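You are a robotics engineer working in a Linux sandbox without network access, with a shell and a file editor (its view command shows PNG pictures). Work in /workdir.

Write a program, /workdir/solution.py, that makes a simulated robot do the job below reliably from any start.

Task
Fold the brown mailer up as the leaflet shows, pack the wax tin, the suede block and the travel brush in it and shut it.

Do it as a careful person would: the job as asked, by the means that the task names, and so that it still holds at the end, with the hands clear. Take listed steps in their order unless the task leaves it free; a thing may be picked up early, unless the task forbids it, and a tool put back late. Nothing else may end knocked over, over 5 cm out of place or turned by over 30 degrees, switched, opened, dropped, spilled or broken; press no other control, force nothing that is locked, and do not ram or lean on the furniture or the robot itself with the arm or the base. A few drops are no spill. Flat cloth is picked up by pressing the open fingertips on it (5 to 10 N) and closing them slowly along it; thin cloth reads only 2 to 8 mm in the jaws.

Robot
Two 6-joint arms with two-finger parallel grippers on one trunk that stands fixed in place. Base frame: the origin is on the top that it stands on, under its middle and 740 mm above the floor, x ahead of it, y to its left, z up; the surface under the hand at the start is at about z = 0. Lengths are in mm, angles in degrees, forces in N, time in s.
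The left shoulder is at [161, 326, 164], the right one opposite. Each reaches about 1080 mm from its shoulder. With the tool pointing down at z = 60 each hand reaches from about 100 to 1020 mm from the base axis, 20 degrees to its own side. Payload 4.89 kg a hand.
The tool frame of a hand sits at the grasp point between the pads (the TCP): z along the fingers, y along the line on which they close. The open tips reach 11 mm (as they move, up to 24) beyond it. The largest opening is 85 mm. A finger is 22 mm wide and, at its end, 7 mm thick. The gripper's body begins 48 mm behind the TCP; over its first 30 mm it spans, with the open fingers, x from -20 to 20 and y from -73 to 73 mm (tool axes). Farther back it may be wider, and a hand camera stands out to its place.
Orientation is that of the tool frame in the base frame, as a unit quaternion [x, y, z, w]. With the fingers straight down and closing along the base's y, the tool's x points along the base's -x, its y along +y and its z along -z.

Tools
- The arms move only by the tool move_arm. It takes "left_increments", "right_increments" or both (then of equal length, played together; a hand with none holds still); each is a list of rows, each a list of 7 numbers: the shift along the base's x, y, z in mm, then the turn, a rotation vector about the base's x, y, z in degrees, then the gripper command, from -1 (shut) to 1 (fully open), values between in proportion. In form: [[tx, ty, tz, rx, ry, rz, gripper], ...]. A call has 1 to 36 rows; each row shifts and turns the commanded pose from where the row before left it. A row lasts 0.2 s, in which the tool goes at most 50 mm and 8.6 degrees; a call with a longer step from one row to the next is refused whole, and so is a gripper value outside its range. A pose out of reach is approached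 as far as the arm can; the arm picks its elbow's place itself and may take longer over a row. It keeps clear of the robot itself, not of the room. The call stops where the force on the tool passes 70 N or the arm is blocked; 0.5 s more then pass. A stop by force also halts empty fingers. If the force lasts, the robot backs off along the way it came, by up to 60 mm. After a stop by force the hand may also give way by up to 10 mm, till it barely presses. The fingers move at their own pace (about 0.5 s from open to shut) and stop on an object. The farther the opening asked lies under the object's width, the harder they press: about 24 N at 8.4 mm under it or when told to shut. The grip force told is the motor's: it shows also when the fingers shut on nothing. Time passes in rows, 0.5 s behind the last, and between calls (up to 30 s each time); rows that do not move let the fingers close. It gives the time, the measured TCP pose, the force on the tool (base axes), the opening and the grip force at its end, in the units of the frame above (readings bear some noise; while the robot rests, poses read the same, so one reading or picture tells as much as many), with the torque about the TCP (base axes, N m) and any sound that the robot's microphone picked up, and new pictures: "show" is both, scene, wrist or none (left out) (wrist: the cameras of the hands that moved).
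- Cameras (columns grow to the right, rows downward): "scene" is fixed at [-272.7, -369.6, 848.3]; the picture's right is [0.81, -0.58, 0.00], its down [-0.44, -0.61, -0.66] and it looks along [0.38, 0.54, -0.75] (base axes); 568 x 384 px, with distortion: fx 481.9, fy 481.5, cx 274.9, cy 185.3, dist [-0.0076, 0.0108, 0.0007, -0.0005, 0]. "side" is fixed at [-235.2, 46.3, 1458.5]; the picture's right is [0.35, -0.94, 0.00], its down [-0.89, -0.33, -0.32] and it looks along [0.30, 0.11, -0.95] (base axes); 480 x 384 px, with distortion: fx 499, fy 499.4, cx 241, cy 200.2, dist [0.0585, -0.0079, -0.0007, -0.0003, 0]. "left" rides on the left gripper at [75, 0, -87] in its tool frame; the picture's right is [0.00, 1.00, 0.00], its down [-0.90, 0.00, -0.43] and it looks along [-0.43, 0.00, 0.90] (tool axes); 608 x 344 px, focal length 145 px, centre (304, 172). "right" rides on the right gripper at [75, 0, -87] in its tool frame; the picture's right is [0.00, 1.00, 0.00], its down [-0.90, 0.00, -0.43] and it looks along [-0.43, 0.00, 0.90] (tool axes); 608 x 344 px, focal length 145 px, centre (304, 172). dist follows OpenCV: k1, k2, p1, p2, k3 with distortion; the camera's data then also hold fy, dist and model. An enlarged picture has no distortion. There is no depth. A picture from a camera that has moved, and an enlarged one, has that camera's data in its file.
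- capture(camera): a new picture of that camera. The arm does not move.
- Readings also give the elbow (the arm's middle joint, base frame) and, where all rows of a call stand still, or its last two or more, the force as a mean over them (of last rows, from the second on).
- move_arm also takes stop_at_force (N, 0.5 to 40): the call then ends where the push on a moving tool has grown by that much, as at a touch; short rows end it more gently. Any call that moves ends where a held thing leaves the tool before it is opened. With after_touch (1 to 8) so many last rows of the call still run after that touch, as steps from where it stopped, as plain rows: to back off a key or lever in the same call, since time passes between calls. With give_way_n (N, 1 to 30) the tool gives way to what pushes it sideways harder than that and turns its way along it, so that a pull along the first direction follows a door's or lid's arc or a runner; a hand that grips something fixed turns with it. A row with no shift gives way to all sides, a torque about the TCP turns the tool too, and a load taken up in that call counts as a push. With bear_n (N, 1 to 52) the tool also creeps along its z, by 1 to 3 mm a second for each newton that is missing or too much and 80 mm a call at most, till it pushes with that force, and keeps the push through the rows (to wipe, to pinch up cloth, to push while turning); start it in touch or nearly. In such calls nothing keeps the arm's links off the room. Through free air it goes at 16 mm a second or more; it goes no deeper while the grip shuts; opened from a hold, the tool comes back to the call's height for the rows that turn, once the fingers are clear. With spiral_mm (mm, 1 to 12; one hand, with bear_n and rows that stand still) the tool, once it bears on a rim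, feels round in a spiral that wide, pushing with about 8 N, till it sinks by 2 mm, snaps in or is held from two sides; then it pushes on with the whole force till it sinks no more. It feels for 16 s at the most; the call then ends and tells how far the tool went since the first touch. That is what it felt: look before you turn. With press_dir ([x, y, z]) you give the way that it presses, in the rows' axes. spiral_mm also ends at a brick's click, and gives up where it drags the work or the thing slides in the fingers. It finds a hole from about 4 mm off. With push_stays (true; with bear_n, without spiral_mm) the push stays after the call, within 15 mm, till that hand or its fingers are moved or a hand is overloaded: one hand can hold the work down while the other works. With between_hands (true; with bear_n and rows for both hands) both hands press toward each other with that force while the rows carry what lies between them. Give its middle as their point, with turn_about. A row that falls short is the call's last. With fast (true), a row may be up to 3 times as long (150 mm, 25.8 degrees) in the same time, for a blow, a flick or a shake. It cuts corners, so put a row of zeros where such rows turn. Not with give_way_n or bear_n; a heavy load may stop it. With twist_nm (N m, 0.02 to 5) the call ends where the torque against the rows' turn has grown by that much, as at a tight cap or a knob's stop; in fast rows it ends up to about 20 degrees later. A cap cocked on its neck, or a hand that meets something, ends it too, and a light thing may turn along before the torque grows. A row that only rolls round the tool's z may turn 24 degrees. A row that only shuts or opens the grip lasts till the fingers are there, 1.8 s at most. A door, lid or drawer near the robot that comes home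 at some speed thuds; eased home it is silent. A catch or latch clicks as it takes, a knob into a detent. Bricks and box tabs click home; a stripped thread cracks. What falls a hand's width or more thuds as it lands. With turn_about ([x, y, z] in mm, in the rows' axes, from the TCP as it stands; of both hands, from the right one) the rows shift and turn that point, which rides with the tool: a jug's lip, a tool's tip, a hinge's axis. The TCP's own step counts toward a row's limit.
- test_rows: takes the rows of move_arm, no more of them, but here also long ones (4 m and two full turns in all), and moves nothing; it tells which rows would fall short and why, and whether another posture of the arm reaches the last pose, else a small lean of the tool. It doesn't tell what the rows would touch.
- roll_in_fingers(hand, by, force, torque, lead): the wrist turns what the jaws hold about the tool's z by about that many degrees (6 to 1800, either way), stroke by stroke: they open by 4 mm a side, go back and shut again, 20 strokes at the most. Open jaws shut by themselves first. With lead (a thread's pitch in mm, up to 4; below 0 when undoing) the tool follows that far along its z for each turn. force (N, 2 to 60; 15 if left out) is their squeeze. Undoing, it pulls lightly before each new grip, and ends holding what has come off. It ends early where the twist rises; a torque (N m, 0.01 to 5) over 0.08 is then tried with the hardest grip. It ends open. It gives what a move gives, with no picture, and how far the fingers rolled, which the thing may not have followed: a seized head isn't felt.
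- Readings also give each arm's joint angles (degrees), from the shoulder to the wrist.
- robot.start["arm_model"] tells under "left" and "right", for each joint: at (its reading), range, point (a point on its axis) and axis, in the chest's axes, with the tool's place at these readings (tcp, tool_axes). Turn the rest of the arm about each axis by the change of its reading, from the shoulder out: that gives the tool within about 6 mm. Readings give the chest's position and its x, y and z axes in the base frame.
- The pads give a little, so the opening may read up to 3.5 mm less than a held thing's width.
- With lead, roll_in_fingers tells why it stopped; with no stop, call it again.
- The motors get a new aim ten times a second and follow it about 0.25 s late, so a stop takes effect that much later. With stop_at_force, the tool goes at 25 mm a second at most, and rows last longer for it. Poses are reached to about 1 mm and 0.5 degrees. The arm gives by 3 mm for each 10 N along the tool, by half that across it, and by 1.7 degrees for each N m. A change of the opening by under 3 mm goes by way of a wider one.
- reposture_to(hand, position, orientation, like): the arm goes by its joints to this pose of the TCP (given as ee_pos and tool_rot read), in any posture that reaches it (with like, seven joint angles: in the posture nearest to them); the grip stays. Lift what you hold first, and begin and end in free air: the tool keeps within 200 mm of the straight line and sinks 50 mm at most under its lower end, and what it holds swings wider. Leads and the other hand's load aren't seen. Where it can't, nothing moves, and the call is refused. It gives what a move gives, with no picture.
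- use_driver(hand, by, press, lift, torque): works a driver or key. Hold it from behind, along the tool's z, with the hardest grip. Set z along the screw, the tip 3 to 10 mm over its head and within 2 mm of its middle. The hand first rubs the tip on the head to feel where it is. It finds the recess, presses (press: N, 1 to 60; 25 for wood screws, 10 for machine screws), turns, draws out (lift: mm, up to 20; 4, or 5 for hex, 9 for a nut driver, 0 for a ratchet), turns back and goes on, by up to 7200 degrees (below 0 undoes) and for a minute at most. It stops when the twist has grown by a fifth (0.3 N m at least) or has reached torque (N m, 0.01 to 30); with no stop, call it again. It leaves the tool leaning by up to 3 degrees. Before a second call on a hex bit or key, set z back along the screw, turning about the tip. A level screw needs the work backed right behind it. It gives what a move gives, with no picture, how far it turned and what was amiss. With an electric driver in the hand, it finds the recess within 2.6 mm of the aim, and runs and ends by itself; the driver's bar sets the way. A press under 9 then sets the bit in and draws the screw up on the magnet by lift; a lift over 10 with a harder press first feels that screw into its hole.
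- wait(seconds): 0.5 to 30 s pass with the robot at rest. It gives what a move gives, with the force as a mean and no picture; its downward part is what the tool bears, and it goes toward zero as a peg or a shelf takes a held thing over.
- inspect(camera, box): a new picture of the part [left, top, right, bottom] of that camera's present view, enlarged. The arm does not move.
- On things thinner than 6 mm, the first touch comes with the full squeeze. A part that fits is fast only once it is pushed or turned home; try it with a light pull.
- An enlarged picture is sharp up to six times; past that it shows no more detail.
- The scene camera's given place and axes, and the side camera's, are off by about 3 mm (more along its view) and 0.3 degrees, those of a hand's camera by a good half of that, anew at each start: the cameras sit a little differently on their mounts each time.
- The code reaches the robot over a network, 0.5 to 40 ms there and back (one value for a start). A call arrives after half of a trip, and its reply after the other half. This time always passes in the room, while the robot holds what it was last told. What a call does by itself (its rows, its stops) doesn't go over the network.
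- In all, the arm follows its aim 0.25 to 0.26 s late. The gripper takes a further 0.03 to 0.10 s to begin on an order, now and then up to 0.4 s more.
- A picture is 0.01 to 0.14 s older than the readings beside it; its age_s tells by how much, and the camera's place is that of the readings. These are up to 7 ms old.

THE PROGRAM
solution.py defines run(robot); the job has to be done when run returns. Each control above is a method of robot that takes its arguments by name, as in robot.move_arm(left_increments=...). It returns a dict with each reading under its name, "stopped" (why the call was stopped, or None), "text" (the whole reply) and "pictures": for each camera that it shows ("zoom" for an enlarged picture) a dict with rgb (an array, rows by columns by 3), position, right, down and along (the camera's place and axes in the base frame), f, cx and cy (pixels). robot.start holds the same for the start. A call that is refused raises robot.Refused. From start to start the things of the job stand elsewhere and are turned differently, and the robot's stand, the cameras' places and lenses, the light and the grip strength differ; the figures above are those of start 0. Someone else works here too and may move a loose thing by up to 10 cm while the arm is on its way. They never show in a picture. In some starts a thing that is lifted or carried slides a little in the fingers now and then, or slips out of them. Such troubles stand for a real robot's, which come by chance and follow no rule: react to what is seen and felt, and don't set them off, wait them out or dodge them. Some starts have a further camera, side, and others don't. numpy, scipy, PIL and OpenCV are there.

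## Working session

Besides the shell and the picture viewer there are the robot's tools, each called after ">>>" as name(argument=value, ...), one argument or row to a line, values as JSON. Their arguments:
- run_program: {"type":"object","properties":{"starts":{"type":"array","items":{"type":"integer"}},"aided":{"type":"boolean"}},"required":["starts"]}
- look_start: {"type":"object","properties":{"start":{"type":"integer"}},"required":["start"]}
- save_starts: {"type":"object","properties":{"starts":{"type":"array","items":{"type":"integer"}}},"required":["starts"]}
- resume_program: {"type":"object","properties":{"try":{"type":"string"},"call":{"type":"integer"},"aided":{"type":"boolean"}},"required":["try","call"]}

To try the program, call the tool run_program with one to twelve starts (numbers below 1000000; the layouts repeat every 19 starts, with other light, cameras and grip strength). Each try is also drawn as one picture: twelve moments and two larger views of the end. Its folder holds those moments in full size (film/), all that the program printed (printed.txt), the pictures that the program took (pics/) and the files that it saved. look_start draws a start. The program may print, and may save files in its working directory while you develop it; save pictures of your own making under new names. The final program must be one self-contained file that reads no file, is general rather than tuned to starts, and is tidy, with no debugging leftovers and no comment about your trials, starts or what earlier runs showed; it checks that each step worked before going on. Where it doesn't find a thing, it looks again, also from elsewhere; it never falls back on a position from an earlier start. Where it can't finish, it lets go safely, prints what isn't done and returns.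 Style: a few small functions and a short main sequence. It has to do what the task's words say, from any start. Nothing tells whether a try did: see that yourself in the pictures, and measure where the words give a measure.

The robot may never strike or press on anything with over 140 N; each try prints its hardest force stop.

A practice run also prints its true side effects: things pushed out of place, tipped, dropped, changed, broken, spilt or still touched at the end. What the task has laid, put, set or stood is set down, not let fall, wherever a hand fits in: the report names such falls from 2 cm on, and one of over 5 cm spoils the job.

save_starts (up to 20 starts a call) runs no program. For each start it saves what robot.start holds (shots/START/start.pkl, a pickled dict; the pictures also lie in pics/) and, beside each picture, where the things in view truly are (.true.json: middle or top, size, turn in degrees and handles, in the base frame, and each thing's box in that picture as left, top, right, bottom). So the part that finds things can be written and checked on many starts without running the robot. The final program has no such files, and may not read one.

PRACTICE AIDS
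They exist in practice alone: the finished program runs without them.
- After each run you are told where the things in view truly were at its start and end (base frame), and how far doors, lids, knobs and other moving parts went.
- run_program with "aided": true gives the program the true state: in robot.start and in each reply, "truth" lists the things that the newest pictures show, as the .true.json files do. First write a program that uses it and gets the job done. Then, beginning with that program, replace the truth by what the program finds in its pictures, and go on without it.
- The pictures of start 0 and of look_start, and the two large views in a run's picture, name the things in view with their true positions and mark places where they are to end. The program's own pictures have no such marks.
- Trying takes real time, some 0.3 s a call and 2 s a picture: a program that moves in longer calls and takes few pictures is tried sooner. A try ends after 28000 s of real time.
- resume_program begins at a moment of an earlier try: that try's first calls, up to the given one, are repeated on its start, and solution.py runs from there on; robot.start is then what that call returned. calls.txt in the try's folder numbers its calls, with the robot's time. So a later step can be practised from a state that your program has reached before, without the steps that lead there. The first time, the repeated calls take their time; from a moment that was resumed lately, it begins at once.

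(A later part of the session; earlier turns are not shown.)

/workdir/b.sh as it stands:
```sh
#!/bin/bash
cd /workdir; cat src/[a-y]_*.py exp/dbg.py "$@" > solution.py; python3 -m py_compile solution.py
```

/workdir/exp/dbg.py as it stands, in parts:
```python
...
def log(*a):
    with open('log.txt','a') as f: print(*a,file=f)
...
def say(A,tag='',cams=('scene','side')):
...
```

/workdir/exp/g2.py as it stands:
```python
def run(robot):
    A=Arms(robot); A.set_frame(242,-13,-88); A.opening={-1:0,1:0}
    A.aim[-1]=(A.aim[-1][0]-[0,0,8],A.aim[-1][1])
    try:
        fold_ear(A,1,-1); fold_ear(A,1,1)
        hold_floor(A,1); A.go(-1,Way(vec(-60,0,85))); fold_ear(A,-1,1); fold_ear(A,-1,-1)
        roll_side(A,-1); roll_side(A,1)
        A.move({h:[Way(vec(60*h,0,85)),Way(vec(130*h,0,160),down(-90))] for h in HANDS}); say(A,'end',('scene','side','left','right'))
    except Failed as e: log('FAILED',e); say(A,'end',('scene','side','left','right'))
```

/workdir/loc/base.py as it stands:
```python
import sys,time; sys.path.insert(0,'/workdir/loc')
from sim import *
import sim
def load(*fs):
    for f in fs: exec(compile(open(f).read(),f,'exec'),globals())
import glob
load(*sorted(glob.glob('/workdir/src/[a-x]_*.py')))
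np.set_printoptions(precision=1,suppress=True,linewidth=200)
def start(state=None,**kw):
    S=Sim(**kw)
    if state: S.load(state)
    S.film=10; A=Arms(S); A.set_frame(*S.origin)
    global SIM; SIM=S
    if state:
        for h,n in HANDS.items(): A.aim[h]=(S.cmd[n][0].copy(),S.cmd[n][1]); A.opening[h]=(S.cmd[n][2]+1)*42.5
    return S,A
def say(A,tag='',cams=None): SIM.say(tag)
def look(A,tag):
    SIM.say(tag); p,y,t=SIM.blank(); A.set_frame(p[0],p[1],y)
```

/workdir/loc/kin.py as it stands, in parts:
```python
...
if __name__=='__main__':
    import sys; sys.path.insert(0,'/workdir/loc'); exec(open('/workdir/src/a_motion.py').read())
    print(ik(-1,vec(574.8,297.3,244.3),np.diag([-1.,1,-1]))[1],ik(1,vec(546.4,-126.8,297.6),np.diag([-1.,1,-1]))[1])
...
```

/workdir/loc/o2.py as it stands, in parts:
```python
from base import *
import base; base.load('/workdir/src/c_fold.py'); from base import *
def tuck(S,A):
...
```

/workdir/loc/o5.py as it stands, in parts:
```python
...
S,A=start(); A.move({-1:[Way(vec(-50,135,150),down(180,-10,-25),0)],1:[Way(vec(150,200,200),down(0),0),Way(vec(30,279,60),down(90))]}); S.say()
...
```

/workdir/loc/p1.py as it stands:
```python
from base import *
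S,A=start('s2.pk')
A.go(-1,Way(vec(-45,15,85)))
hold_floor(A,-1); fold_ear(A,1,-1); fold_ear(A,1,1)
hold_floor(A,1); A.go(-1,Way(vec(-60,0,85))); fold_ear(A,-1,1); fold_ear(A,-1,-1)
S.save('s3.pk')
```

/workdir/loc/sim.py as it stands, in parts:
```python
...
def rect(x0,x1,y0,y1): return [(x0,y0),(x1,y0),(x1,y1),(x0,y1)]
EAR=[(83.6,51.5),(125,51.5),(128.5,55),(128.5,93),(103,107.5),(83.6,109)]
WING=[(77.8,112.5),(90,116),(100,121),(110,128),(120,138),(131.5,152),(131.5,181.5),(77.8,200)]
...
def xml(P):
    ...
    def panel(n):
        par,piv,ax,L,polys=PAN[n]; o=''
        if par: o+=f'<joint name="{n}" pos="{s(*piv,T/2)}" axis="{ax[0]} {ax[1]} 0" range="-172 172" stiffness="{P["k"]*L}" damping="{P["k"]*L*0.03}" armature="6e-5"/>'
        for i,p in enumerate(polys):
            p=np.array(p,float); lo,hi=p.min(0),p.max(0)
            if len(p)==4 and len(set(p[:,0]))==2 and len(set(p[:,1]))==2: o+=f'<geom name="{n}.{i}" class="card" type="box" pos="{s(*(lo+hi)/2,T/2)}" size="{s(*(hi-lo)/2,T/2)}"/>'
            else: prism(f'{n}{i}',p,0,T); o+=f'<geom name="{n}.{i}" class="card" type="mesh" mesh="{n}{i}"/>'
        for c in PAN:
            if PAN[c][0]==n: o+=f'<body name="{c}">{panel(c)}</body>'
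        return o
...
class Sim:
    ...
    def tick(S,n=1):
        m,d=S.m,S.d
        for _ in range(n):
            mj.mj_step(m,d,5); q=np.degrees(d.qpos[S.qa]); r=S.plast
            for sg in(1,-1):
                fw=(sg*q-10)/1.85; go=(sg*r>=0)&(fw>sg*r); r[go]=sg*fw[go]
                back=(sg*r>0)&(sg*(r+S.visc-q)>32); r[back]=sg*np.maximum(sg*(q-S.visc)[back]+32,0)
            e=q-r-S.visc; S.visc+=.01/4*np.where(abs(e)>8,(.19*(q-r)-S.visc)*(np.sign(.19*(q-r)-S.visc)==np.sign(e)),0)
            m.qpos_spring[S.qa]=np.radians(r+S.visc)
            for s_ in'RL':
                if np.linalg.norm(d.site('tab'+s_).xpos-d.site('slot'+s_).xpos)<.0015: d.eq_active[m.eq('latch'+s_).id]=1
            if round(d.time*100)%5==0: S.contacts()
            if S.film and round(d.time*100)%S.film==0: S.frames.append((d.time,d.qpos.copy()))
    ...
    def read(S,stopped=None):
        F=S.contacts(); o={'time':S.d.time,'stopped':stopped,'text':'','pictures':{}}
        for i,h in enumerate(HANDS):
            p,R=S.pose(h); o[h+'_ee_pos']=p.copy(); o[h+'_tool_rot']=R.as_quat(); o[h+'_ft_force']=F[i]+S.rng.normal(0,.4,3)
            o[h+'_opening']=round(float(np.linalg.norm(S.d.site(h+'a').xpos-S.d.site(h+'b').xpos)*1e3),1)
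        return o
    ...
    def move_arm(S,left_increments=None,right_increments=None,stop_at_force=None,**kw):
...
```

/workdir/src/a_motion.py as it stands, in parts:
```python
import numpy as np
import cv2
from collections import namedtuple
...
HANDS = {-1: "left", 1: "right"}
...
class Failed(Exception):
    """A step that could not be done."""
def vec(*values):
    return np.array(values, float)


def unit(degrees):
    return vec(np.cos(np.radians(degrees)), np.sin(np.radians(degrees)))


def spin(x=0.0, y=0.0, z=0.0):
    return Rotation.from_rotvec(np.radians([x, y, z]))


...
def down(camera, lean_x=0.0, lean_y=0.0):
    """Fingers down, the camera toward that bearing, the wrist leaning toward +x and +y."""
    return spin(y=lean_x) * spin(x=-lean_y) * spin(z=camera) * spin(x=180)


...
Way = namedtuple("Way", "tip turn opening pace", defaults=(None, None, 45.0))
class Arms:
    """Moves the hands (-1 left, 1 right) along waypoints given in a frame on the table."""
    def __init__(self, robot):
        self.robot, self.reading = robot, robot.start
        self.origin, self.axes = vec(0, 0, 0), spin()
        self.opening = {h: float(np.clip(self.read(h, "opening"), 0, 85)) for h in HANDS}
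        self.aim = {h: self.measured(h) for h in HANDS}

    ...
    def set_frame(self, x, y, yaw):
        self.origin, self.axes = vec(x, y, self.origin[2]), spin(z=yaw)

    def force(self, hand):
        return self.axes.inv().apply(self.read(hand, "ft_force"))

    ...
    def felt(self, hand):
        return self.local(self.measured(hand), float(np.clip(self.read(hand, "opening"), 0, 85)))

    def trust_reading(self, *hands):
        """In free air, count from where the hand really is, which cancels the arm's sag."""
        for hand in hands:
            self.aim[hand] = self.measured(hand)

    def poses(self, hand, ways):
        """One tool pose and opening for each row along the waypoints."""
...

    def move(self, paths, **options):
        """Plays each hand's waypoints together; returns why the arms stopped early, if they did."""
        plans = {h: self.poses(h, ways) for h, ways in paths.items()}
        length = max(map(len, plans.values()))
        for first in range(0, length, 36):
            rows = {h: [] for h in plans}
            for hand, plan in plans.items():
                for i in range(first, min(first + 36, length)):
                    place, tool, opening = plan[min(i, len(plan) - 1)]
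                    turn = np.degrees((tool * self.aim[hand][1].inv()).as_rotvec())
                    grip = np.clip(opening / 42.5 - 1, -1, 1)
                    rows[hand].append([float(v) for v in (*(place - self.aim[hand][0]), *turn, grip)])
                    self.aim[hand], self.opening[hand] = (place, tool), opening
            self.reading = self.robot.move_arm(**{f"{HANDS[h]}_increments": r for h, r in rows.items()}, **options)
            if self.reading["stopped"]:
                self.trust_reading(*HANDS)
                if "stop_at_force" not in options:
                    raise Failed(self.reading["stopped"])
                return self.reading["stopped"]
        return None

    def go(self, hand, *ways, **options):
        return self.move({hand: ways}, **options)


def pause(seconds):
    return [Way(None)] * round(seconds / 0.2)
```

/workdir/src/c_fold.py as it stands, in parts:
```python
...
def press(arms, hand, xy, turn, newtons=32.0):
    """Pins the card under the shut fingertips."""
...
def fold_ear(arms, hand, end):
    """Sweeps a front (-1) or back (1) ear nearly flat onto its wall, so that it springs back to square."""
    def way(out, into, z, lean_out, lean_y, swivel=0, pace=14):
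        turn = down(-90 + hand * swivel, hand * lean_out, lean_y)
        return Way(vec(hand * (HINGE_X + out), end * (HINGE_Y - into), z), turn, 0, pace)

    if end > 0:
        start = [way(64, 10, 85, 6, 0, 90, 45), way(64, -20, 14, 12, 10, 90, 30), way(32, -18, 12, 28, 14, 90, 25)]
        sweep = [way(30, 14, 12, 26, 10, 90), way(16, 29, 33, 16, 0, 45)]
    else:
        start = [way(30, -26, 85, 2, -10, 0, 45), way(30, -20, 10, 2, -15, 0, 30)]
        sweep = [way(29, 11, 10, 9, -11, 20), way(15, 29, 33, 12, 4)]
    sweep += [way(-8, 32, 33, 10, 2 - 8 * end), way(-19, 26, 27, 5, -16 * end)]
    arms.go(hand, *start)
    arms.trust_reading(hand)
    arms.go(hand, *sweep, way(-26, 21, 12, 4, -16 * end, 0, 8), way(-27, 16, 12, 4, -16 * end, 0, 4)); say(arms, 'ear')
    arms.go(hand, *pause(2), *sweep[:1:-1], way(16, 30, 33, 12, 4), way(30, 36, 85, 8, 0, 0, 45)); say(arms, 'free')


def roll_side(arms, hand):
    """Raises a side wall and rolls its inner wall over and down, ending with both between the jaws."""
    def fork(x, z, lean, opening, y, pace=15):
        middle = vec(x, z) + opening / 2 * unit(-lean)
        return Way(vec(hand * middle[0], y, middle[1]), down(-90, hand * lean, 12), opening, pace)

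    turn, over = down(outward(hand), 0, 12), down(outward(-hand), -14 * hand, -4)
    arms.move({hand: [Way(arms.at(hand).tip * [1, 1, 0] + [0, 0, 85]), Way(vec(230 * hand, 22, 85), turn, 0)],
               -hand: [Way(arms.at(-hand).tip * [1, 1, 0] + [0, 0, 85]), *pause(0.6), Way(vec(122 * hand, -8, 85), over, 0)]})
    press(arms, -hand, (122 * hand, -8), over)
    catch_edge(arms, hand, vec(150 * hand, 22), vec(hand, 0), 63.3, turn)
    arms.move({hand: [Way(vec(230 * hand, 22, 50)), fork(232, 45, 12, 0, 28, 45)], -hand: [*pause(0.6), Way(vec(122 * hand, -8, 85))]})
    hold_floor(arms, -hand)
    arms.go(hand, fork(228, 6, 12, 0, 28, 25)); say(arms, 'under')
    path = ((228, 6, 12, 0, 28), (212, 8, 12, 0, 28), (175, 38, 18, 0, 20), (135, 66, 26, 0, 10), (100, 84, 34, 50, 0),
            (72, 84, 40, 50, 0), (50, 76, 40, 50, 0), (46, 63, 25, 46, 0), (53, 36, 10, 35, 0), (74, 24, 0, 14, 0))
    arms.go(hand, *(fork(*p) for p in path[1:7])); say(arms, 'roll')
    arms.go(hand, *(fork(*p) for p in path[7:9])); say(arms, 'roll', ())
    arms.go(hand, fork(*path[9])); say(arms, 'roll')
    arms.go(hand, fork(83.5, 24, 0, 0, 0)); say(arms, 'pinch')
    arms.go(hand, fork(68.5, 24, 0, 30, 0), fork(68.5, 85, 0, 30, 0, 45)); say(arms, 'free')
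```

```bash
cd /workdir/loc; cat o5.py; python3 - <<'EOF'
s=open('sim.py').read()
s=s.replace('''damping="{P["k"]*L*0.03}" armature''','''frictionloss="{P["k"]*L*0.14}" solreffriction=".005 1" solimpfriction=".999 .9999 .001" damping="{P["k"]*L*0.03}" armature''')
s=s.replace("fw=(sg*q-10)/1.85; go=(sg*r>=0)&(fw>sg*r)","fw=(sg*q-10)/1.85-8; go=(sg*r>=0)&(fw>sg*r)")
s=s.replace("np.where(abs(e)>8,(.19*(q-r)-S.visc)*(np.sign(.19*(q-r)-S.visc)==np.sign(e)),0)","np.where(abs(e)>14,(.17*(q-r)-S.visc)*(np.sign(.17*(q-r)-S.visc)==np.sign(e)),0)")
open('sim.py','w').write(s)
EOF
time python3 o5.py
```

```text
from base import *
S,A=start(); A.move({-1:[Way(vec(-50,135,150),down(180,-10,-25),0)],1:[Way(vec(150,200,200),down(0),0),Way(vec(30,279,60),down(90))]}); S.say()
grab_tuck(A); fold_back_wall(A); fold_front_wall(A); S.save('s2.pk'); S.sheet('v.png',az=-15,el=20,at=(0,50,90),span=480,n=8,t=(26,99))
 t=5.5 [240.0 -10.0 -0.0 -90.0 0]  | 
press t=8.3 [240.0 -10.0 0.0 -90.0 0]  | L.pad>lid:31
catch t=12.3 [240.0 -10.0 0.0 -90.0 0]  | L.pad>lid:31 R.pad>table:7 R.pad>tuck:3
lift t=13.8 [239.9 -9.9 0.0 -90.0 0] tuck=9 | R.pad>table:5 L.pad>lid:31 R.pad>tuck:5
up t=15.7 [239.8 -9.9 0.0 -90.1 0] tuck=58 | L.pad>lid:31 R.pad>tuck:7
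tuck t=19.2 [239.7 -9.9 0.0 -90.1 0] tuck=98 | L.pad>lid:31 R.pad>tuck:7
pinch t=24.6 [239.8 -9.8 0.0 -90.1 0] tuck=58 | L.pad>lid:31 R.pad>tuck:11
press t=29.7 [239.8 -9.9 -0.0 -90.1 0] tuck=58 | L.pad>lid:31 R.pad>tuck:10 L.pad>floor:38
A t=34.2 [239.8 -9.9 1.4 -90.0 2] back=93 lid=9 tuck=12 | L.pad>floor:39 R.pad>tuck:15
B t=37.9 [239.8 -9.9 -0.0 -90.0 0] back=24 lid=-7 tuck=39 | L.pad>floor:39 R.pad>tuck:10
D t=42.0 [239.8 -9.9 -0.0 -90.0 0] back=153 lid=-80 tuck=18 beR=-3 beL=-3 | L.pad>floor:38 R.pad>tuck:11
free t=52.3 [239.8 -9.9 -0.0 -90.0 0] back=86 lid=-42 tuck=41 beR=-3 beL=-3 | L.pad>floor:38 R.pad>tuck:11
catch t=63.5 [240.5 -9.9 -0.0 -89.6 0] back=84 lid=-42 tuck=41 beR=-3 beL=-3 | L.pad>floor:43 R.pad>table:5 R.pad>front:6 !Rmast=17
lift t=65.0 [241.0 -10.0 -0.0 -89.3 0] front=14 back=84 lid=-42 tuck=41 beR=-3 beL=-3 | R.pad>table:1 L.pad>floor:48 R.pad>front:8
up t=66.9 [241.0 -10.0 -0.0 -89.2 0] front=61 back=84 lid=-42 tuck=41 beR=-3 beL=-3 | L.pad>floor:37 R.pad>front:6
front t=71.4 [241.0 -10.0 -0.0 -89.2 0] front=152 back=84 lid=-42 tuck=41 beR=-3 beL=-3 | L.pad>floor:37 R.pad>front:5
free t=80.6 [241.0 -10.0 -0.0 -89.2 0] front=89 back=84 lid=-42 tuck=40 beR=-3 beL=-3 | L.pad>floor:37 R.pad>front:5
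real	0m24.673s
user	0m21.768s
sys	0m1.388s
```

```bash
cd /workdir/loc; sed -i 's/EAR=\[(83.6,51.5),(125,51.5)/EAR=[(83.6,51.0),(125,51.0)/' sim.py; python3 o5.py | tail -7; cd ..; python3 - <<'EOF'
s=open('src/c_fold.py').read()
s=s.replace("start = [way(64, 10, 85, 6, 0, 90, 45), way(64, -20, 14, 12, 10, 90, 30), way(32, -18, 12, 28, 14, 90, 25)]","start = [way(66, 10, 85, 6, 0, 90, 45), way(66, -34, 14, 14, 8, 90, 30), way(33, -33, 12, 32, 10, 90, 25)]")
s=s.replace("start = [way(30, -26, 85, 2, -10, 0, 45), way(30, -20, 10, 2, -15, 0, 30)]","start = [way(30, -30, 85, 2, -10, 0, 45), way(30, -28, 10, 2, -12, 0, 30)]")
open('src/c_fold.py','w').write(s)
EOF
cd loc; python3 p1.py
```

```text
D t=42.0 [239.8 -9.9 -0.0 -90.0 0] back=152 lid=-80 tuck=18 beR=-26 beL=-26 | L.pad>floor:38 R.pad>tuck:14
free t=52.3 [239.8 -9.9 -0.0 -90.0 0] back=86 lid=-41 tuck=41 beR=-9 beL=-9 | L.pad>floor:38 R.pad>tuck:11
catch t=63.5 [240.6 -10.0 -0.0 -89.5 0] back=84 lid=-41 tuck=40 beR=-8 beL=-8 | L.pad>floor:41 R.pad>table:5 R.pad>front:5 !Rmast=17
lift t=65.0 [241.1 -10.0 -0.0 -89.2 0] front=14 back=83 lid=-41 tuck=40 beR=-8 beL=-8 | R.pad>table:1 L.pad>floor:44 R.pad>front:8
up t=66.9 [241.1 -10.0 -0.0 -89.2 0] front=61 back=83 lid=-41 tuck=40 beR=-8 beL=-8 | L.pad>floor:37 R.pad>front:6
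front t=71.4 [241.1 -10.0 -0.0 -89.2 0] front=151 back=83 lid=-41 tuck=40 feR=-16 beR=-8 feL=-16 beL=-8 | L.pad>floor:37 R.pad>front:9
free t=80.6 [241.1 -10.0 -0.0 -89.2 0] front=88 back=83 lid=-41 tuck=40 feR=-8 beR=-8 feL=-8 beL=-8 | L.pad>floor:37 R.pad>front:7
hold t=87.1 [241.1 -10.0 -0.0 -89.2 0] front=88 back=83 lid=-41 tuck=40 feR=-8 beR=-8 feL=-8 beL=-8 | L.pad>floor:37
ear t=92.1 [241.1 -10.0 -0.0 -89.2 0] front=74 back=83 lid=-41 tuck=40 feR=165 beR=-8 feL=-8 beL=-8 | L.pad>floor:10 R.spring>feR:1 R.pad>feR:3 R.finger>feR:3 R.follower>feR:1 !Relbow=6 !Rself=49
free t=96.0 [241.1 -10.0 -0.0 -89.2 0] front=73 back=83 lid=-41 tuck=40 feR=91 beR=-8 feL=-8 beL=-8 | L.pad>floor:10 R.pad>feR:2 R.finger>feR:1
ear t=105.2 [241.1 -10.0 -0.0 -89.2 0] front=73 back=71 lid=-41 tuck=40 feR=91 beR=164 feL=-8 beL=-8 | L.pad>floor:10 R.finger>beR:2 R.pad>beR:2
free t=109.3 [241.1 -10.0 -0.0 -89.2 0] front=73 back=70 lid=-41 tuck=40 feR=91 beR=92 feL=-8 beL=-8 | L.pad>floor:10 R.pad>beR:2 R.finger>beR:1
hold t=114.6 [241.1 -10.0 -0.0 -89.2 0] front=73 back=70 lid=-41 tuck=40 feR=91 beR=92 feL=-8 beL=-8 | L.pad>floor:10 R.pad>floor:10
ear t=123.1 [241.1 -10.0 -0.0 -89.2 0] front=73 back=72 lid=-41 tuck=40 feR=91 beR=92 feL=-8 beL=164 | L.pad>floor:10 R.pad>floor:10 L.finger>beL:2 L.pad>beL:2 !Lleaf=4
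free t=127.2 [241.1 -10.0 -0.0 -89.2 0] front=74 back=70 lid=-41 tuck=40 feR=91 beR=92 feL=-8 beL=92 | R.pad>floor:10 L.pad>beL:2 L.finger>beL:1
ear t=132.4 [243.0 -11.6 -0.0 -90.3 0] front=30 back=71 lid=-42 tuck=40 feR=91 beR=92 beL=92 | R.pad>floor:12 L.pad>feL:35
free t=136.3 [243.0 -11.6 -0.0 -90.3 0] front=30 back=71 lid=-42 tuck=39 feR=91 beR=92 beL=92 | R.pad>floor:10
```

```bash
cd /workdir; python3 - <<'EOF'
s=open('src/c_fold.py').read()
s=s.replace("start = [way(30, -30, 85, 2, -10, 0, 45), way(30, -28, 10, 2, -12, 0, 30)]","start = [way(66, -10, 85, 0, -6, 0, 45), way(64, -36, 12, 0, -6, 0, 30), way(32, -34, 10, 0, -10, 0, 25)]")
s=s.replace("    arms.go(hand, *start)\n    arms.trust_reading(hand)\n    arms.go(hand, *sweep,","    look(arms, 'pre'); arms.go(hand, *start)\n    arms.trust_reading(hand)\n    arms.go(hand, *sweep,")
s=s.replace("    press(arms, -hand, (122 * hand, -8), over)\n","    look(arms, 'pre'); press(arms, -hand, (122 * hand, -8), over)\n")
open('src/c_fold.py','w').write(s)
EOF
cd loc; python3 p1.py | grep -v ^pre; cat p3.py; python3 p3.py
```

```text
hold t=87.1 [241.1 -10.0 -0.0 -89.2 0] front=88 back=83 lid=-41 tuck=40 feR=-8 beR=-8 feL=-8 beL=-8 | L.pad>floor:37
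ear t=92.9 [241.1 -10.0 -0.0 -89.2 0] front=74 back=83 lid=-41 tuck=40 feR=165 beR=-8 feL=-8 beL=-8 | L.pad>floor:10 R.spring>feR:1 R.pad>feR:3 R.finger>feR:3 !Relbow=6 !Rself=49
free t=96.8 [241.1 -10.0 -0.0 -89.2 0] front=73 back=83 lid=-41 tuck=40 feR=91 beR=-8 feL=-8 beL=-8 | L.pad>floor:10 R.pad>feR:2 R.finger>feR:1
ear t=106.0 [241.1 -10.0 -0.0 -89.2 0] front=73 back=71 lid=-41 tuck=40 feR=91 beR=164 feL=-8 beL=-8 | L.pad>floor:10 R.finger>beR:2 R.pad>beR:2
free t=110.1 [241.1 -10.0 -0.0 -89.2 0] front=73 back=70 lid=-41 tuck=40 feR=91 beR=92 feL=-8 beL=-8 | L.pad>floor:10 R.pad>beR:2 R.finger>beR:1
hold t=115.4 [241.1 -10.0 -0.0 -89.2 0] front=73 back=70 lid=-41 tuck=40 feR=91 beR=92 feL=-8 beL=-8 | L.pad>floor:10 R.pad>floor:10
ear t=123.9 [241.1 -10.0 -0.0 -89.2 0] front=73 back=72 lid=-41 tuck=40 feR=91 beR=92 feL=-8 beL=164 | R.pad>floor:10 L.finger>beL:2 L.pad>beL:3 !Lleaf=4
free t=128.0 [241.1 -10.0 -0.0 -89.2 0] front=74 back=70 lid=-41 tuck=40 feR=91 beR=92 feL=-8 beL=92 | R.pad>floor:10 L.pad>beL:2 L.finger>beL:1
ear t=133.6 [241.1 -10.0 -0.0 -89.2 0] front=74 back=70 lid=-41 tuck=40 feR=91 beR=92 feL=165 beL=92 | R.pad>floor:10 L.spring>feL:1 L.pad>feL:3 L.finger>feL:3 L.follower>feL:1
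free t=137.5 [241.1 -10.0 -0.0 -89.2 0] front=73 back=70 lid=-41 tuck=39 feR=91 beR=92 feL=91 beL=92 | R.pad>floor:10 L.pad>feL:2 L.finger>feL:1
from base import *
S,A=start('s3.pk'); roll_side(A,-1); roll_side(A,1); S.save('s4.pk')
pre t=140.7 [241.1 -10.0 -0.0 -89.2 0] front=73 back=70 lid=-41 tuck=39 feR=91 beR=92 feL=91 beL=92 | R.pad>floor:10
catch t=147.1 [241.1 -10.0 0.0 -89.2 0] front=73 back=70 lid=-41 tuck=39 feR=91 beR=91 feL=91 beL=91 | R.pad>oL:32 L.pad>table:4 L.pad>iL:1
lift t=148.8 [241.0 -10.1 0.0 -89.3 0] front=73 back=70 lid=-41 tuck=39 feR=91 beR=91 feL=91 beL=91 tL=5 iL=7 | L.pad>table:2 R.pad>oL:32 L.pad>iL:8
up t=150.7 [240.9 -10.2 0.0 -89.3 0] front=73 back=70 lid=-41 tuck=39 feR=91 beR=91 feL=91 beL=91 tL=32 iL=31 | R.pad>oL:32 L.pad>iL:8
hold t=157.5 [240.9 -10.2 -0.0 -89.3 0] front=73 back=71 lid=-41 tuck=39 feR=91 beR=91 feL=91 beL=91 tL=9 iL=9 | R.pad>oL:32 L.pad>iL:0 R.pad>floor:10
under t=158.4 [240.9 -10.2 -0.0 -89.3 0] front=73 back=71 lid=-41 tuck=39 feR=91 beR=91 feL=91 beL=91 tL=9 iL=9 | R.pad>floor:10
roll t=162.1 [240.9 -10.2 -0.0 -89.3 0] front=74 back=71 lid=-41 tuck=39 feR=91 beR=91 feL=94 beL=93 oL=92 tL=41 iL=33 | R.pad>floor:10 L.finger>iL:2 L.follower>iL:1 L.pad>iL:2
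roll t=163.4 [240.9 -10.2 -0.0 -89.3 0] front=74 back=71 lid=-41 tuck=39 feR=91 beR=91 feL=90 beL=92 oL=89 tL=71 iL=66 | R.pad>floor:10 L.pad>iL:2 L.pad>oL:4
roll t=164.3 [240.9 -10.2 -0.0 -89.3 0] front=74 back=71 lid=-41 tuck=39 feR=91 beR=91 feL=88 beL=88 oL=89 tL=76 iL=93 | R.pad>floor:10 L.pad>oL:7 L.pad>iL:3
pinch t=165.0 [240.9 -10.5 -0.0 -89.3 0] front=74 back=71 lid=-41 tuck=39 feR=91 beR=91 feL=90 beL=88 oL=89 tL=75 iL=105 | R.pad>floor:10 L.pad>iL:14 L.pad>oL:9
free t=166.1 [240.9 -10.5 -0.0 -89.3 0] front=74 back=71 lid=-41 tuck=39 feR=91 beR=91 feL=88 beL=88 oL=89 tL=75 iL=104 | R.pad>floor:10 L.pad>oL:7 L.pad>iL:7
pre t=169.8 [240.9 -10.5 -0.0 -89.3 0] front=74 back=71 lid=-41 tuck=39 feR=91 beR=91 feL=88 beL=88 oL=89 tL=76 iL=104 | R.pad>floor:10
catch t=176.2 [240.9 -10.5 0.0 -89.3 0] front=74 back=71 lid=-41 tuck=39 feR=91 beR=91 feL=88 beL=88 oL=89 tL=76 iL=104 | L.pad>oR:32 R.pad>table:5 R.pad>iR:2
lift t=177.9 [240.8 -10.4 0.0 -89.2 0] front=74 back=71 lid=-41 tuck=39 feR=91 beR=91 tR=5 iR=7 feL=88 beL=88 oL=89 tL=76 iL=104 | R.pad>table:3 L.pad>oR:32 R.pad>iR:9
up t=179.8 [240.8 -10.4 0.0 -89.2 0] front=74 back=71 lid=-41 tuck=39 feR=91 beR=91 tR=32 iR=31 feL=88 beL=88 oL=89 tL=76 iL=104 | L.pad>oR:32 R.pad>iR:8
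hold t=186.6 [240.8 -10.4 -0.0 -89.2 0] front=74 back=71 lid=-41 tuck=39 feR=91 beR=91 tR=9 iR=9 feL=88 beL=88 oL=89 tL=76 iL=104 | L.pad>oR:32 R.pad>iR:0 L.pad>floor:10
under t=187.5 [240.8 -10.4 -0.0 -89.2 0] front=74 back=71 lid=-41 tuck=39 feR=91 beR=91 tR=9 iR=9 feL=88 beL=88 oL=89 tL=76 iL=104 | L.pad>floor:10
roll t=191.2 [240.8 -10.4 -0.0 -89.2 0] front=74 back=71 lid=-41 tuck=39 feR=94 beR=93 oR=92 tR=41 iR=33 feL=88 beL=88 oL=89 tL=76 iL=104 | L.pad>floor:10 R.finger>iR:3 R.follower>iR:1 R.pad>iR:2
roll t=192.5 [240.8 -10.4 -0.0 -89.2 0] front=74 back=71 lid=-41 tuck=39 feR=90 beR=92 oR=89 tR=71 iR=66 feL=88 beL=88 oL=89 tL=76 iL=104 | L.pad>floor:10 R.pad>iR:2 R.pad>oR:3
roll t=193.4 [240.8 -10.4 -0.0 -89.2 0] front=74 back=71 lid=-41 tuck=39 feR=88 beR=88 oR=89 tR=77 iR=93 feL=88 beL=88 oL=89 tL=76 iL=104 | L.pad>floor:10 R.pad>oR:6 R.pad>iR:2
pinch t=194.1 [240.8 -10.0 -0.0 -89.2 0] front=74 back=71 lid=-41 tuck=39 feR=90 beR=89 oR=89 tR=76 iR=105 feL=88 beL=88 oL=89 tL=76 iL=104 | L.pad>floor:12 R.pad>iR:10 R.pad>oR:8
free t=195.2 [240.8 -10.0 -0.0 -89.2 0] front=74 back=71 lid=-41 tuck=39 feR=88 beR=88 oR=89 tR=76 iR=104 feL=88 beL=88 oL=89 tL=76 iL=104 | L.pad>floor:10 R.pad>oR:7 R.pad>iR:7
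```

```bash
cd /workdir; ./b.sh exp/g2.py
```

```text
(no output)
```

>>> resume_program(
  try="runs/018_start10",
  call=65,
  aided=true,
)

```text
start 10: the program ran to its end; ended at 175 s after 74 calls; force stops 0; side effects: care box is still touched; care box left side is still touched; care box left inner is still touched; picture: runs/021_start10/film.png
truly, at the start (base frame, mm): brown mailer middle [200.0, 42.0, 1.0], turned -90.0 degrees; wax tin middle [120.0, -162.0, 9.0], turned -101.0 degrees; brown mailer inside top [204.0, 42.0, 2.0], turned -90.0 degrees; suede block middle [181.0, 374.0, 8.0], turned 127.0 degrees; travel brush middle [28.0, -180.0, 11.0], turned -127.0 degrees; mailer leaflet middle [475.0, 472.0, 133.0], turned -90.0 degrees; brown mailer right lid wing middle [358.0, -58.0, 1.0], turned to 0.0 degrees (shut 90.0, open 0.0); brown mailer tuck flap middle [433.0, 42.0, 1.0], turned to -0.0 degrees (shut 90.0, open 0.0); brown mailer left lid wing middle [358.0, 143.0, 1.0], turned to 0.0 degrees (shut 90.0, open 0.0); brown mailer lid middle [358.0, 42.0, 1.0], turned to -0.0 degrees (shut 90.0, open 0.0); brown mailer right back ear middle [277.0, -62.0, 1.0], turned to 0.0 degrees (shut 90.0, open 0.0); brown mailer left back ear middle [278.0, 147.0, 1.0], turned to 0.0 degrees (shut 90.0, open 0.0); brown mailer back wall middle [279.0, 42.0, 1.0], turned to -0.0 degrees (shut 90.0, open 0.0)
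truly, at the end (base frame, mm): brown mailer middle [247.0, -13.0, 1.0], turned -89.0 degrees; wax tin middle [137.0, -219.0, 9.0], turned -98.0 degrees; brown mailer inside top [251.0, -13.0, 2.0], turned -89.0 degrees; suede block middle [181.0, 374.0, 8.0], turned 127.0 degrees; travel brush middle [28.0, -180.0, 11.0], turned -127.0 degrees; brown mailer left inner wall middle [245.0, 62.0, 37.0], turned to 125.9 degrees (shut 90.0, open 0.0); brown mailer left wall top middle [245.0, 71.0, 65.0], turned to 40.3 degrees (shut 90.0, open 0.0); brown mailer left outer wall middle [245.0, 73.0, 32.0], turned to 90.1 degrees (shut 90.0, open 0.0); brown mailer left back ear middle [285.0, 71.0, 36.0], turned to 89.7 degrees (shut 90.0, open 0.0); brown mailer left front ear middle [211.0, 70.0, 34.0], turned to 89.5 degrees (shut 90.0, open 0.0); brown mailer right front ear middle [215.0, -96.0, 34.0], turned to 92.7 degrees (shut 90.0, open 0.0); brown mailer right back ear middle [288.0, -95.0, 36.0], turned to 90.3 degrees (shut 90.0, open 0.0); brown mailer front wall middle [192.0, -14.0, 31.0], turned to 77.4 degrees (shut 90.0, open 0.0); brown mailer right outer wall middle [250.0, -130.0, 1.0], turned to 0.1 degrees (shut 90.0, open 0.0); brown mailer back wall middle [307.0, -12.0, 30.0], turned to 69.1 degrees (shut 90.0, open 0.0); brown mailer right wall top middle [250.0, -163.0, 1.0], turned to 0.8 degrees (shut 90.0, open 0.0)
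truly, parts that move: brown mailer right lid wing turns from 90 (shut) to 0 (open) degrees: 0 at the start, 0 to 0.3 on the way, 0.3 at the end; brown mailer tuck flap turns from 90 (shut) to 0 (open) degrees: -0 at the start, -0 to 40.6 on the way, 40.6 at the end; brown mailer left lid wing turns from 90 (shut) to 0 (open) degrees: 0 at the start, 0 to 0.3 on the way, 0.3 at the end; brown mailer lid turns from 90 (shut) to 0 (open) degrees: -0 at the start, -41 to -0 on the way, -41 at the end; brown mailer right back ear turns from 90 (shut) to 0 (open) degrees: 0 at the start, -12.4 to 163.6 on the way, 90.3 at the end; brown mailer left back ear turns from 90 (shut) to 0 (open) degrees: 0 at the start, -12.4 to 164.7 on the way, 89.7 at the end; brown mailer back wall turns from 90 (shut) to 0 (open) degrees: -0 at the start, -0 to 79.6 on the way, 69.1 at the end; brown mailer front wall turns from 90 (shut) to 0 (open) degrees: 88.1 at the start, 77.3 to 88.1 on the way, 77.4 at the end
```

```bash
cd /workdir; cat $(ls -d runs/*|tail -1)/log.txt | cut -c1-250
```

```text
pre t=94.5 [243 -11 1 -89 0] front=88 back=80 feL=-12 beL=-12 feR=-12 lid=-41 |l25 |r F[ 1.2 -0.7  1.3] e[0. 0. 0.]
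ear t=100.5 [243 -12 1 -88 0] feR=167 front=79 back=80 feL=-12 beL=-12 beR=-12 lid=-41 |l25
free t=104.6 [243 -12 1 -88 0] back=80 front=77 beL=-12 feL=-12 feR=93 beR=-12 |l25
pre t=104.6 [243 -12 1 -88 0] back=80 front=77 beL=-12 feL=-12 feR=93 beR=-12 |l25
ear t=114.0 [244 -12 1 -88 0] beR=164 feR=93 back=70 front=77 feL=-12 beL=-12 |l23
free t=118.2 [244 -12 1 -88 0] front=77 back=70 feL=-12 beL=-12 beR=90 feR=93 |l24
hold t=123.7 [244 -12 1 -88 0] feR=93 beR=90 front=77 back=70 feL=-12 beL=-12 lid=-41 |l24 |r26
pre t=124.9 [244 -12 1 -88 0] feR=93 beR=90 front=77 back=70 feL=-12 beL=-12 lid=-41 |r27
ear t=132.5 [244 -12 1 -88 0] beL=165 feR=93 beR=90 back=69 front=77 feL=-12 |r26
free t=136.7 [244 -12 1 -88 0] feR=93 beR=90 front=77 back=69 beL=91 feL=-12 |r25
pre t=136.7 [244 -12 1 -88 0] feR=93 beR=90 front=77 back=69 beL=91 feL=-12 |r25
ear t=142.5 [246 -12 1 -89 0] feL=171 feR=93 beR=90 front=78 beL=91 back=69 |r27
free t=146.5 [246 -11 1 -89 0] feR=93 beR=90 front=77 back=69 feL=95 beL=91 |r25
pre t=149.7 [246 -12 1 -89 0] feL=95 beL=91 front=77 back=69 lid=-41 feR=93 tuck=41
catch t=156.7  |l F[-11.2   5.3   0.1] e[-4.   2.1  0.8] |r31
lift t=158.4  |l F[-8.1  3.   1.3] e[-3.1  1.2  1.2] |r31
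up t=160.4 [246 -12 2 -89 0] tL=8 feL=95 iL=55 beL=91 front=77 back=69 lid=-41 feR=93 beR=90 |l F[-3.3 -0.3  5.6] e[-1.1 -0.   2. ] |r31
hold t=167.4 [247 -14 1 -89 0] feR=93 beR=90 front=77 back=69 iL=23 feL=95 lid=-41 beL=91 |r24
under t=168.4 [247 -14 1 -89 0] feR=93 beR=90 iL=23 front=77 back=69 feL=95 lid=-41 |r23
roll t=172.2 [247 -14 1 -89 0] tL=11 iL=66 oL=91 feR=93 beL=92 beR=90 feL=95 front=77 back=69 o49.9 |r23
roll t=173.6  o34.8 |r24
FAILED stopped in row 2 (left hand): the held thing left the tool; the commanded pose is now the measured one
end t=174.9 [247 -13 1 -89 0] iL=126 tL=41 oL=90 beL=90 feL=90 feR=93 beR=90 front=77 back=69 o13.3 |r F[0.5 0.5 4.4] e[0. 0. 0.] STOP stopped in row 2 (left hand): the held thing left the tool; the commanded pose is now the measured one
```

```bash
cd /workdir; tail -14 runs/021_start10/calls.txt | tr '\n' ';'; python3 - <<'EOF'
s=open('src/a_motion.py').read()
old=s[s.index("    def move(self, paths"):s.index("    def go(self")]
new='''    def move(self, paths, **options):
        """Plays each hand's waypoints together; returns why the arms stopped early, if they were asked to."""
        plans = {h: self.poses(h, ways) for h, ways in paths.items()}
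        first, length = 0, max(map(len, plans.values()))
        while first < length:
            rows = {h: [] for h in plans}
            for hand, plan in plans.items():
                for i in range(first, min(first + 36, length)):
                    place, tool, opening = plan[min(i, len(plan) - 1)]
                    rows[hand].append(self.row(hand, place, tool, opening))
            self.reading = self.robot.move_arm(**{f"{HANDS[h]}_increments": r for h, r in rows.items()}, **options)
            stop, first = self.reading["stopped"], first + 36
            if stop:
                self.trust_reading(*HANDS)
                if "left the tool" in stop:
                    first += int(re.search(r"row (\\d+)", stop).group(1)) - 37
                    if self.slips < 0: raise Failed(stop)
                    self.slips += 1
                elif "stop_at_force" in options:
                    return stop
                else:
                    raise Failed(stop)
        return None

    def row(self, hand, place, tool, opening):
        """The next row for move_arm, shortened to what a row may do."""
        shift, turn = place - self.aim[hand][0], np.degrees((tool * self.aim[hand][1].inv()).as_rotvec())
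        part = min(1.0, 49.9 / (np.linalg.norm(shift) + 1e-9), 8.55 / (np.linalg.norm(turn) + 1e-9))
        self.aim[hand], self.opening[hand] = (self.aim[hand][0] + part * shift, spin(*part * turn) * self.aim[hand][1]), opening
        return [float(v) for v in (*part * shift, *part * turn, np.clip(opening / 42.5 - 1, -1, 1))]

'''
s=s.replace(old,new).replace("import numpy as np\n","import re\nimport numpy as np\n").replace("self.robot, self.reading = robot, robot.start","self.robot, self.reading, self.slips = robot, robot.start, 0")
open('src/a_motion.py','w').write(s)
EOF
cat > exp/g3.py <<'EOF'
def run(robot):
    A=Arms(robot); A.set_frame(247,-14,-89); A.opening={-1:35,1:0}; hand=-1
    A.aim[1]=(A.aim[1][0]-[0,0,8],A.aim[1][1])
    def fork(x, z, lean, opening, y, pace=15):
        middle = vec(x, z) + opening / 2 * unit(-lean)
        return Way(vec(hand * middle[0], y, middle[1]), down(-90, hand * lean, 12), opening, pace)
    C=('scene','side','right')
    def st(t): log('   ',A.slips,A.felt(hand).tip,A.reading['text'][-0:][:0],[l for l in A.reading['text'].split('\n') if 'sound' in l or 'hear' in l]); say(A,t,C)
    A.go(hand,fork(74,30,0,14,0)); st('14')
    A.go(hand,fork(83.5,30,0,0,0)); st('pinch'); log(A.reading['text'])
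    for z in(27,24,20):
        A.go(hand,fork(83.5,z,0,0,0,3)); st('down')
    A.go(hand, fork(68.5, 24, 0, 30, 0), fork(68.5, 85, 0, 30, 0, 45)); st('free')
EOF
./b.sh exp/g3.py
```

```text
126 167.4 s capture;127 167.5 s capture;128 168.4 s move_arm;129 168.4 s capture;130 168.5 s capture;131 172.2 s move_arm;132 172.2 s capture;133 172.3 s capture;134 173.6 s move_arm;135 174.9 s move_arm;136 174.9 s capture;137 174.9 s capture;138 175.0 s capture;139 175.0 s capture;
```

>>> resume_program(
  try="runs/021_start10",
  call=134,
  aided=true,
)

```text
start 10: the program ran to its end; ended at 181 s after 25 calls; force stops 0; side effects: care box is still touched; picture: runs/022_start10/film.png
truly, at the start (base frame, mm): brown mailer middle [200.0, 42.0, 1.0], turned -90.0 degrees; wax tin middle [120.0, -162.0, 9.0], turned -101.0 degrees; brown mailer inside top [204.0, 42.0, 2.0], turned -90.0 degrees; suede block middle [181.0, 374.0, 8.0], turned 127.0 degrees; travel brush middle [28.0, -180.0, 11.0], turned -127.0 degrees; mailer leaflet middle [475.0, 472.0, 133.0], turned -90.0 degrees; brown mailer right lid wing middle [358.0, -58.0, 1.0], turned to 0.0 degrees (shut 90.0, open 0.0); brown mailer tuck flap middle [433.0, 42.0, 1.0], turned to -0.0 degrees (shut 90.0, open 0.0); brown mailer left lid wing middle [358.0, 143.0, 1.0], turned to 0.0 degrees (shut 90.0, open 0.0); brown mailer lid middle [358.0, 42.0, 1.0], turned to -0.0 degrees (shut 90.0, open 0.0); brown mailer right back ear middle [277.0, -62.0, 1.0], turned to 0.0 degrees (shut 90.0, open 0.0); brown mailer left back ear middle [278.0, 147.0, 1.0], turned to 0.0 degrees (shut 90.0, open 0.0); brown mailer back wall middle [279.0, 42.0, 1.0], turned to -0.0 degrees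 (shut 90.0, open 0.0)
truly, at the end (base frame, mm): brown mailer middle [248.0, -14.0, 1.0], turned -89.0 degrees; wax tin middle [137.0, -219.0, 9.0], turned -98.0 degrees; suede block middle [181.0, 374.0, 8.0], turned 127.0 degrees; travel brush middle [28.0, -180.0, 11.0], turned -127.0 degrees; brown mailer left inner wall middle [246.0, 87.0, 69.0], turned to 72.5 degrees (shut 90.0, open 0.0); brown mailer right front ear middle [215.0, -97.0, 34.0], turned to 92.6 degrees (shut 90.0, open 0.0); brown mailer right back ear middle [289.0, -96.0, 36.0], turned to 90.5 degrees (shut 90.0, open 0.0); brown mailer front wall middle [193.0, -15.0, 31.0], turned to 77.5 degrees (shut 90.0, open 0.0); brown mailer left wall top middle [246.0, 113.0, 51.0], turned to 26.6 degrees (shut 90.0, open 0.0); brown mailer right outer wall middle [250.0, -131.0, 1.0], turned to 0.2 degrees (shut 90.0, open 0.0); brown mailer back wall middle [308.0, -13.0, 30.0], turned to 69.0 degrees (shut 90.0, open 0.0); brown mailer left back ear middle [286.0, 71.0, 36.0], turned to 89.3 degrees (shut 90.0, open 0.0); brown mailer left front ear middle [212.0, 70.0, 34.0], turned to 87.1 degrees (shut 90.0, open 0.0); brown mailer left outer wall middle [246.0, 92.0, 25.0], turned to 49.9 degrees (shut 90.0, open 0.0); brown mailer right wall top middle [251.0, -164.0, 1.0], turned to 0.7 degrees (shut 90.0, open 0.0); brown mailer left lid wing middle [359.0, 89.0, 81.0], turned to 0.3 degrees (shut 90.0, open 0.0)
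truly, parts that move: brown mailer right lid wing turns from 90 (shut) to 0 (open) degrees: 0 at the start, 0 to 0.3 on the way, 0.3 at the end; brown mailer tuck flap turns from 90 (shut) to 0 (open) degrees: -0 at the start, -0 to 40.6 on the way, 40.6 at the end; brown mailer left lid wing turns from 90 (shut) to 0 (open) degrees: 0 at the start, 0 to 0.3 on the way, 0.3 at the end; brown mailer lid turns from 90 (shut) to 0 (open) degrees: -0 at the start, -41 to -0 on the way, -41 at the end; brown mailer right back ear turns from 90 (shut) to 0 (open) degrees: 0 at the start, -12.4 to 163.9 on the way, 90.5 at the end; brown mailer left back ear turns from 90 (shut) to 0 (open) degrees: 0 at the start, -12.4 to 164.3 on the way, 89.3 at the end; brown mailer back wall turns from 90 (shut) to 0 (open) degrees: -0 at the start, -0 to 79.6 on the way, 69 at the end; brown mailer front wall turns from 90 (shut) to 0 (open) degrees: 88.1 at the start, 77.4 to 88.1 on the way, 77.5 at the end
```

```bash
cd /workdir; cat $(ls -d runs/*|tail -1)/log.txt | cut -c1-250
```

```text
    1 [-80.6   0.3  29.8]  []
14 t=175.7 [248 -13 1 -89 0] tL=38 iL=127 oL=90 beL=90 feL=90 feR=93 beR=90 front=77 back=69 o14.2 |r F[ 0.1 -0.7  3.6] e[-0.  0. -0.]
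    1 [-82.9  -0.4  29.5]  []
pinch t=177.1 [248 -15 1 -89 0] tL=53 iL=126 oL=90 beL=90 feL=90 feR=93 beR=90 front=77 back=69 o6.0 |r F[-1.2  0.   2.4] e[-0.2  0.  -0. ]
time: 177.1
left_ee_pos: [250.2, 69.0, 53.3]
left_tool_rot: [-0.009, 0.994, -0.001, -0.105]
left_ft_force: [-1.4, -0.1, -0.5]
left_wrist_torque: [0.07, -0.03, -0.02]
left_opening: 6.0
left_finger_force: 44.0
left_joint angles: [37.1, 4.3, 0.0, 131.6, 126.3, 82.5, 37.5]
left_elbow: [81.3, 395.6, 587.6]
right_ee_pos: [247.5, -59.8, 27.8]
right_tool_rot: [0.707, -0.697, -0.087, -0.087]
right_ft_force: [0.0, 1.2, 2.4]
right_wrist_torque: [0.03, 0.0, 0.02]
right_opening: 0.3
right_finger_force: 33.8
right_joint angles: [35.8, 4.6, 0.0, 145.4, 158.4, 78.6, -54.1]
right_elbow: [86.1, -393.6, 587.7]
left joints allow a turn about the tool's z of: [210.0, -130.0]
chest position: [0.1, -0.1, 164.0]
chest axes: [[1.0, 0.0, 0.0], [0.0, 1.0, 0.0], [0.0, 0.0, 1.0]]
    1 [-83.1  -0.2  29.5]  []
down t=177.9 [248 -15 1 -89 0] tL=53 iL=126 oL=90 beL=90 feL=90 feR=93 beR=90 front=77 back=69 |l F[ 3.1 -3.4  8.5] e[ 0.4 -0.2  2.5] o6.0 |r F[-1.2 -0.5  2.4] e[-0.3  0.  -0. ]
    1 [-83.1  -0.1  29.5]  []
down t=178.7 [248 -15 1 -89 0] tL=53 iL=126 oL=90 beL=90 feL=90 feR=93 beR=90 front=77 back=69 |l17 o6.0
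    1 [-83.1  -0.   29.5]  []
down t=179.8 [248 -15 1 -89 0] tL=54 iL=126 oL=90 beL=90 feL=90 feR=93 beR=90 front=78 back=69 |l27 o6.0 |r F[-1.2  0.4  2.1] e[-0.2  0.  -0. ]
    1 [-84.4   0.2  86. ]  []
free t=181.0 [248 -14 1 -89 0] iL=72 feR=93 beR=90 front=78 tL=27 back=69 beL=89 feL=87 oL=50 o29.6
```

```bash
cd /workdir; cat > exp/g3.py <<'EOF'
def run(robot):
    A=Arms(robot); A.set_frame(247,-14,-89); A.opening={-1:35,1:0}; hand=-1
    A.aim[1]=(A.aim[1][0]-[0,0,8],A.aim[1][1])
    def fork(x, z, lean, opening, y, pace=15, tilt=12):
        middle = vec(x, z) + opening / 2 * unit(-lean)
        return Way(vec(hand * middle[0], y, middle[1]), down(-90, hand * lean, tilt), opening, pace)
    C=('scene','side')
    def st(t): log('   ',A.slips,A.felt(hand).tip,A.force(hand),A.read(hand,'finger_force'),[l for l in A.reading['text'].split('\n') if not l.startswith(('left','right','chest','time'))]); say(A,t,C)
    A.go(hand,fork(58,32,5,32,-24,15,35)); st('tilt')
    A.go(hand,fork(80,28,0,7,-24,15,35)); st('7')
    for z in(22,18,14,11,8,5):
        A.go(hand,fork(80,z,0,7,-24,4,35)); st('down')
        if A.force(hand)[2]>38: break
    A.go(hand,Way(None,opening=0),*pause(.4)); st('shut')
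    A.go(hand, fork(71, 24, 0, 25, -24,15,35), fork(71, 85, 0, 25, 0, 45)); st('free')
EOF
./b.sh exp/g3.py
```

```text
(no output)
```

>>> resume_program(
  try="runs/021_start10",
  call=134,
  aided=true,
)

```text
start 10: the program ran to its end; ended at 185 s after 31 calls; force stops 0; side effects: care box is still touched; picture: runs/023_start10/film.png
truly, at the start (base frame, mm): brown mailer middle [200.0, 42.0, 1.0], turned -90.0 degrees; wax tin middle [120.0, -162.0, 9.0], turned -101.0 degrees; brown mailer inside top [204.0, 42.0, 2.0], turned -90.0 degrees; suede block middle [181.0, 374.0, 8.0], turned 127.0 degrees; travel brush middle [28.0, -180.0, 11.0], turned -127.0 degrees; mailer leaflet middle [475.0, 472.0, 133.0], turned -90.0 degrees; brown mailer right lid wing middle [358.0, -58.0, 1.0], turned to 0.0 degrees (shut 90.0, open 0.0); brown mailer tuck flap middle [433.0, 42.0, 1.0], turned to -0.0 degrees (shut 90.0, open 0.0); brown mailer left lid wing middle [358.0, 143.0, 1.0], turned to 0.0 degrees (shut 90.0, open 0.0); brown mailer lid middle [358.0, 42.0, 1.0], turned to -0.0 degrees (shut 90.0, open 0.0); brown mailer right back ear middle [277.0, -62.0, 1.0], turned to 0.0 degrees (shut 90.0, open 0.0); brown mailer left back ear middle [278.0, 147.0, 1.0], turned to 0.0 degrees (shut 90.0, open 0.0); brown mailer back wall middle [279.0, 42.0, 1.0], turned to -0.0 degrees (shut 90.0, open 0.0)
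truly, at the end (base frame, mm): brown mailer middle [248.0, -4.0, 1.0], turned -92.0 degrees; wax tin middle [137.0, -219.0, 9.0], turned -98.0 degrees; suede block middle [181.0, 374.0, 8.0], turned 127.0 degrees; travel brush middle [28.0, -180.0, 11.0], turned -127.0 degrees; brown mailer right front ear middle [212.0, -85.0, 34.0], turned to 92.5 degrees (shut 90.0, open 0.0); brown mailer right back ear middle [285.0, -88.0, 36.0], turned to 90.3 degrees (shut 90.0, open 0.0); brown mailer left inner wall middle [251.0, 95.0, 67.0], turned to 72.3 degrees (shut 90.0, open 0.0); brown mailer right outer wall middle [245.0, -121.0, 1.0], turned to 0.5 degrees (shut 90.0, open 0.0); brown mailer left wall top middle [252.0, 122.0, 51.0], turned to 30.8 degrees (shut 90.0, open 0.0); brown mailer front wall middle [194.0, -2.0, 31.0], turned to 78.1 degrees (shut 90.0, open 0.0); brown mailer back wall middle [308.0, -5.0, 30.0], turned to 69.0 degrees (shut 90.0, open 0.0); brown mailer left back ear middle [290.0, 79.0, 36.0], turned to 89.4 degrees (shut 90.0, open 0.0); brown mailer left front ear middle [217.0, 81.0, 34.0], turned to 89.3 degrees (shut 90.0, open 0.0); brown mailer left outer wall middle [251.0, 102.0, 25.0], turned to 50.3 degrees (shut 90.0, open 0.0); brown mailer right wall top middle [244.0, -154.0, 2.0], turned to 0.7 degrees (shut 90.0, open 0.0); brown mailer left lid wing middle [364.0, 94.0, 81.0], turned to 0.3 degrees (shut 90.0, open 0.0)
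truly, parts that move: brown mailer right lid wing turns from 90 (shut) to 0 (open) degrees: 0 at the start, 0 to 0 on the way, 0 at the end; brown mailer tuck flap turns from 90 (shut) to 0 (open) degrees: -0 at the start, -0 to -0 on the way, -0 at the end; brown mailer left lid wing turns from 90 (shut) to 0 (open) degrees: 0 at the start, 0 to 0.3 on the way, 0.3 at the end; brown mailer lid turns from 90 (shut) to 0 (open) degrees: -0 at the start, -0 to -0 on the way, -0 at the end; brown mailer right back ear turns from 90 (shut) to 0 (open) degrees: 0 at the start, 0 to 90.5 on the way, 90.3 at the end; brown mailer left back ear turns from 90 (shut) to 0 (open) degrees: 0 at the start, 0 to 90.4 on the way, 89.4 at the end; brown mailer back wall turns from 90 (shut) to 0 (open) degrees: -0 at the start, -0 to 69 on the way, 69 at the end; brown mailer left inner wall turns from 90 (shut) to 0 (open) degrees: 125.7 at the start, 72.3 to 135 on the way, 72.3 at the end
```

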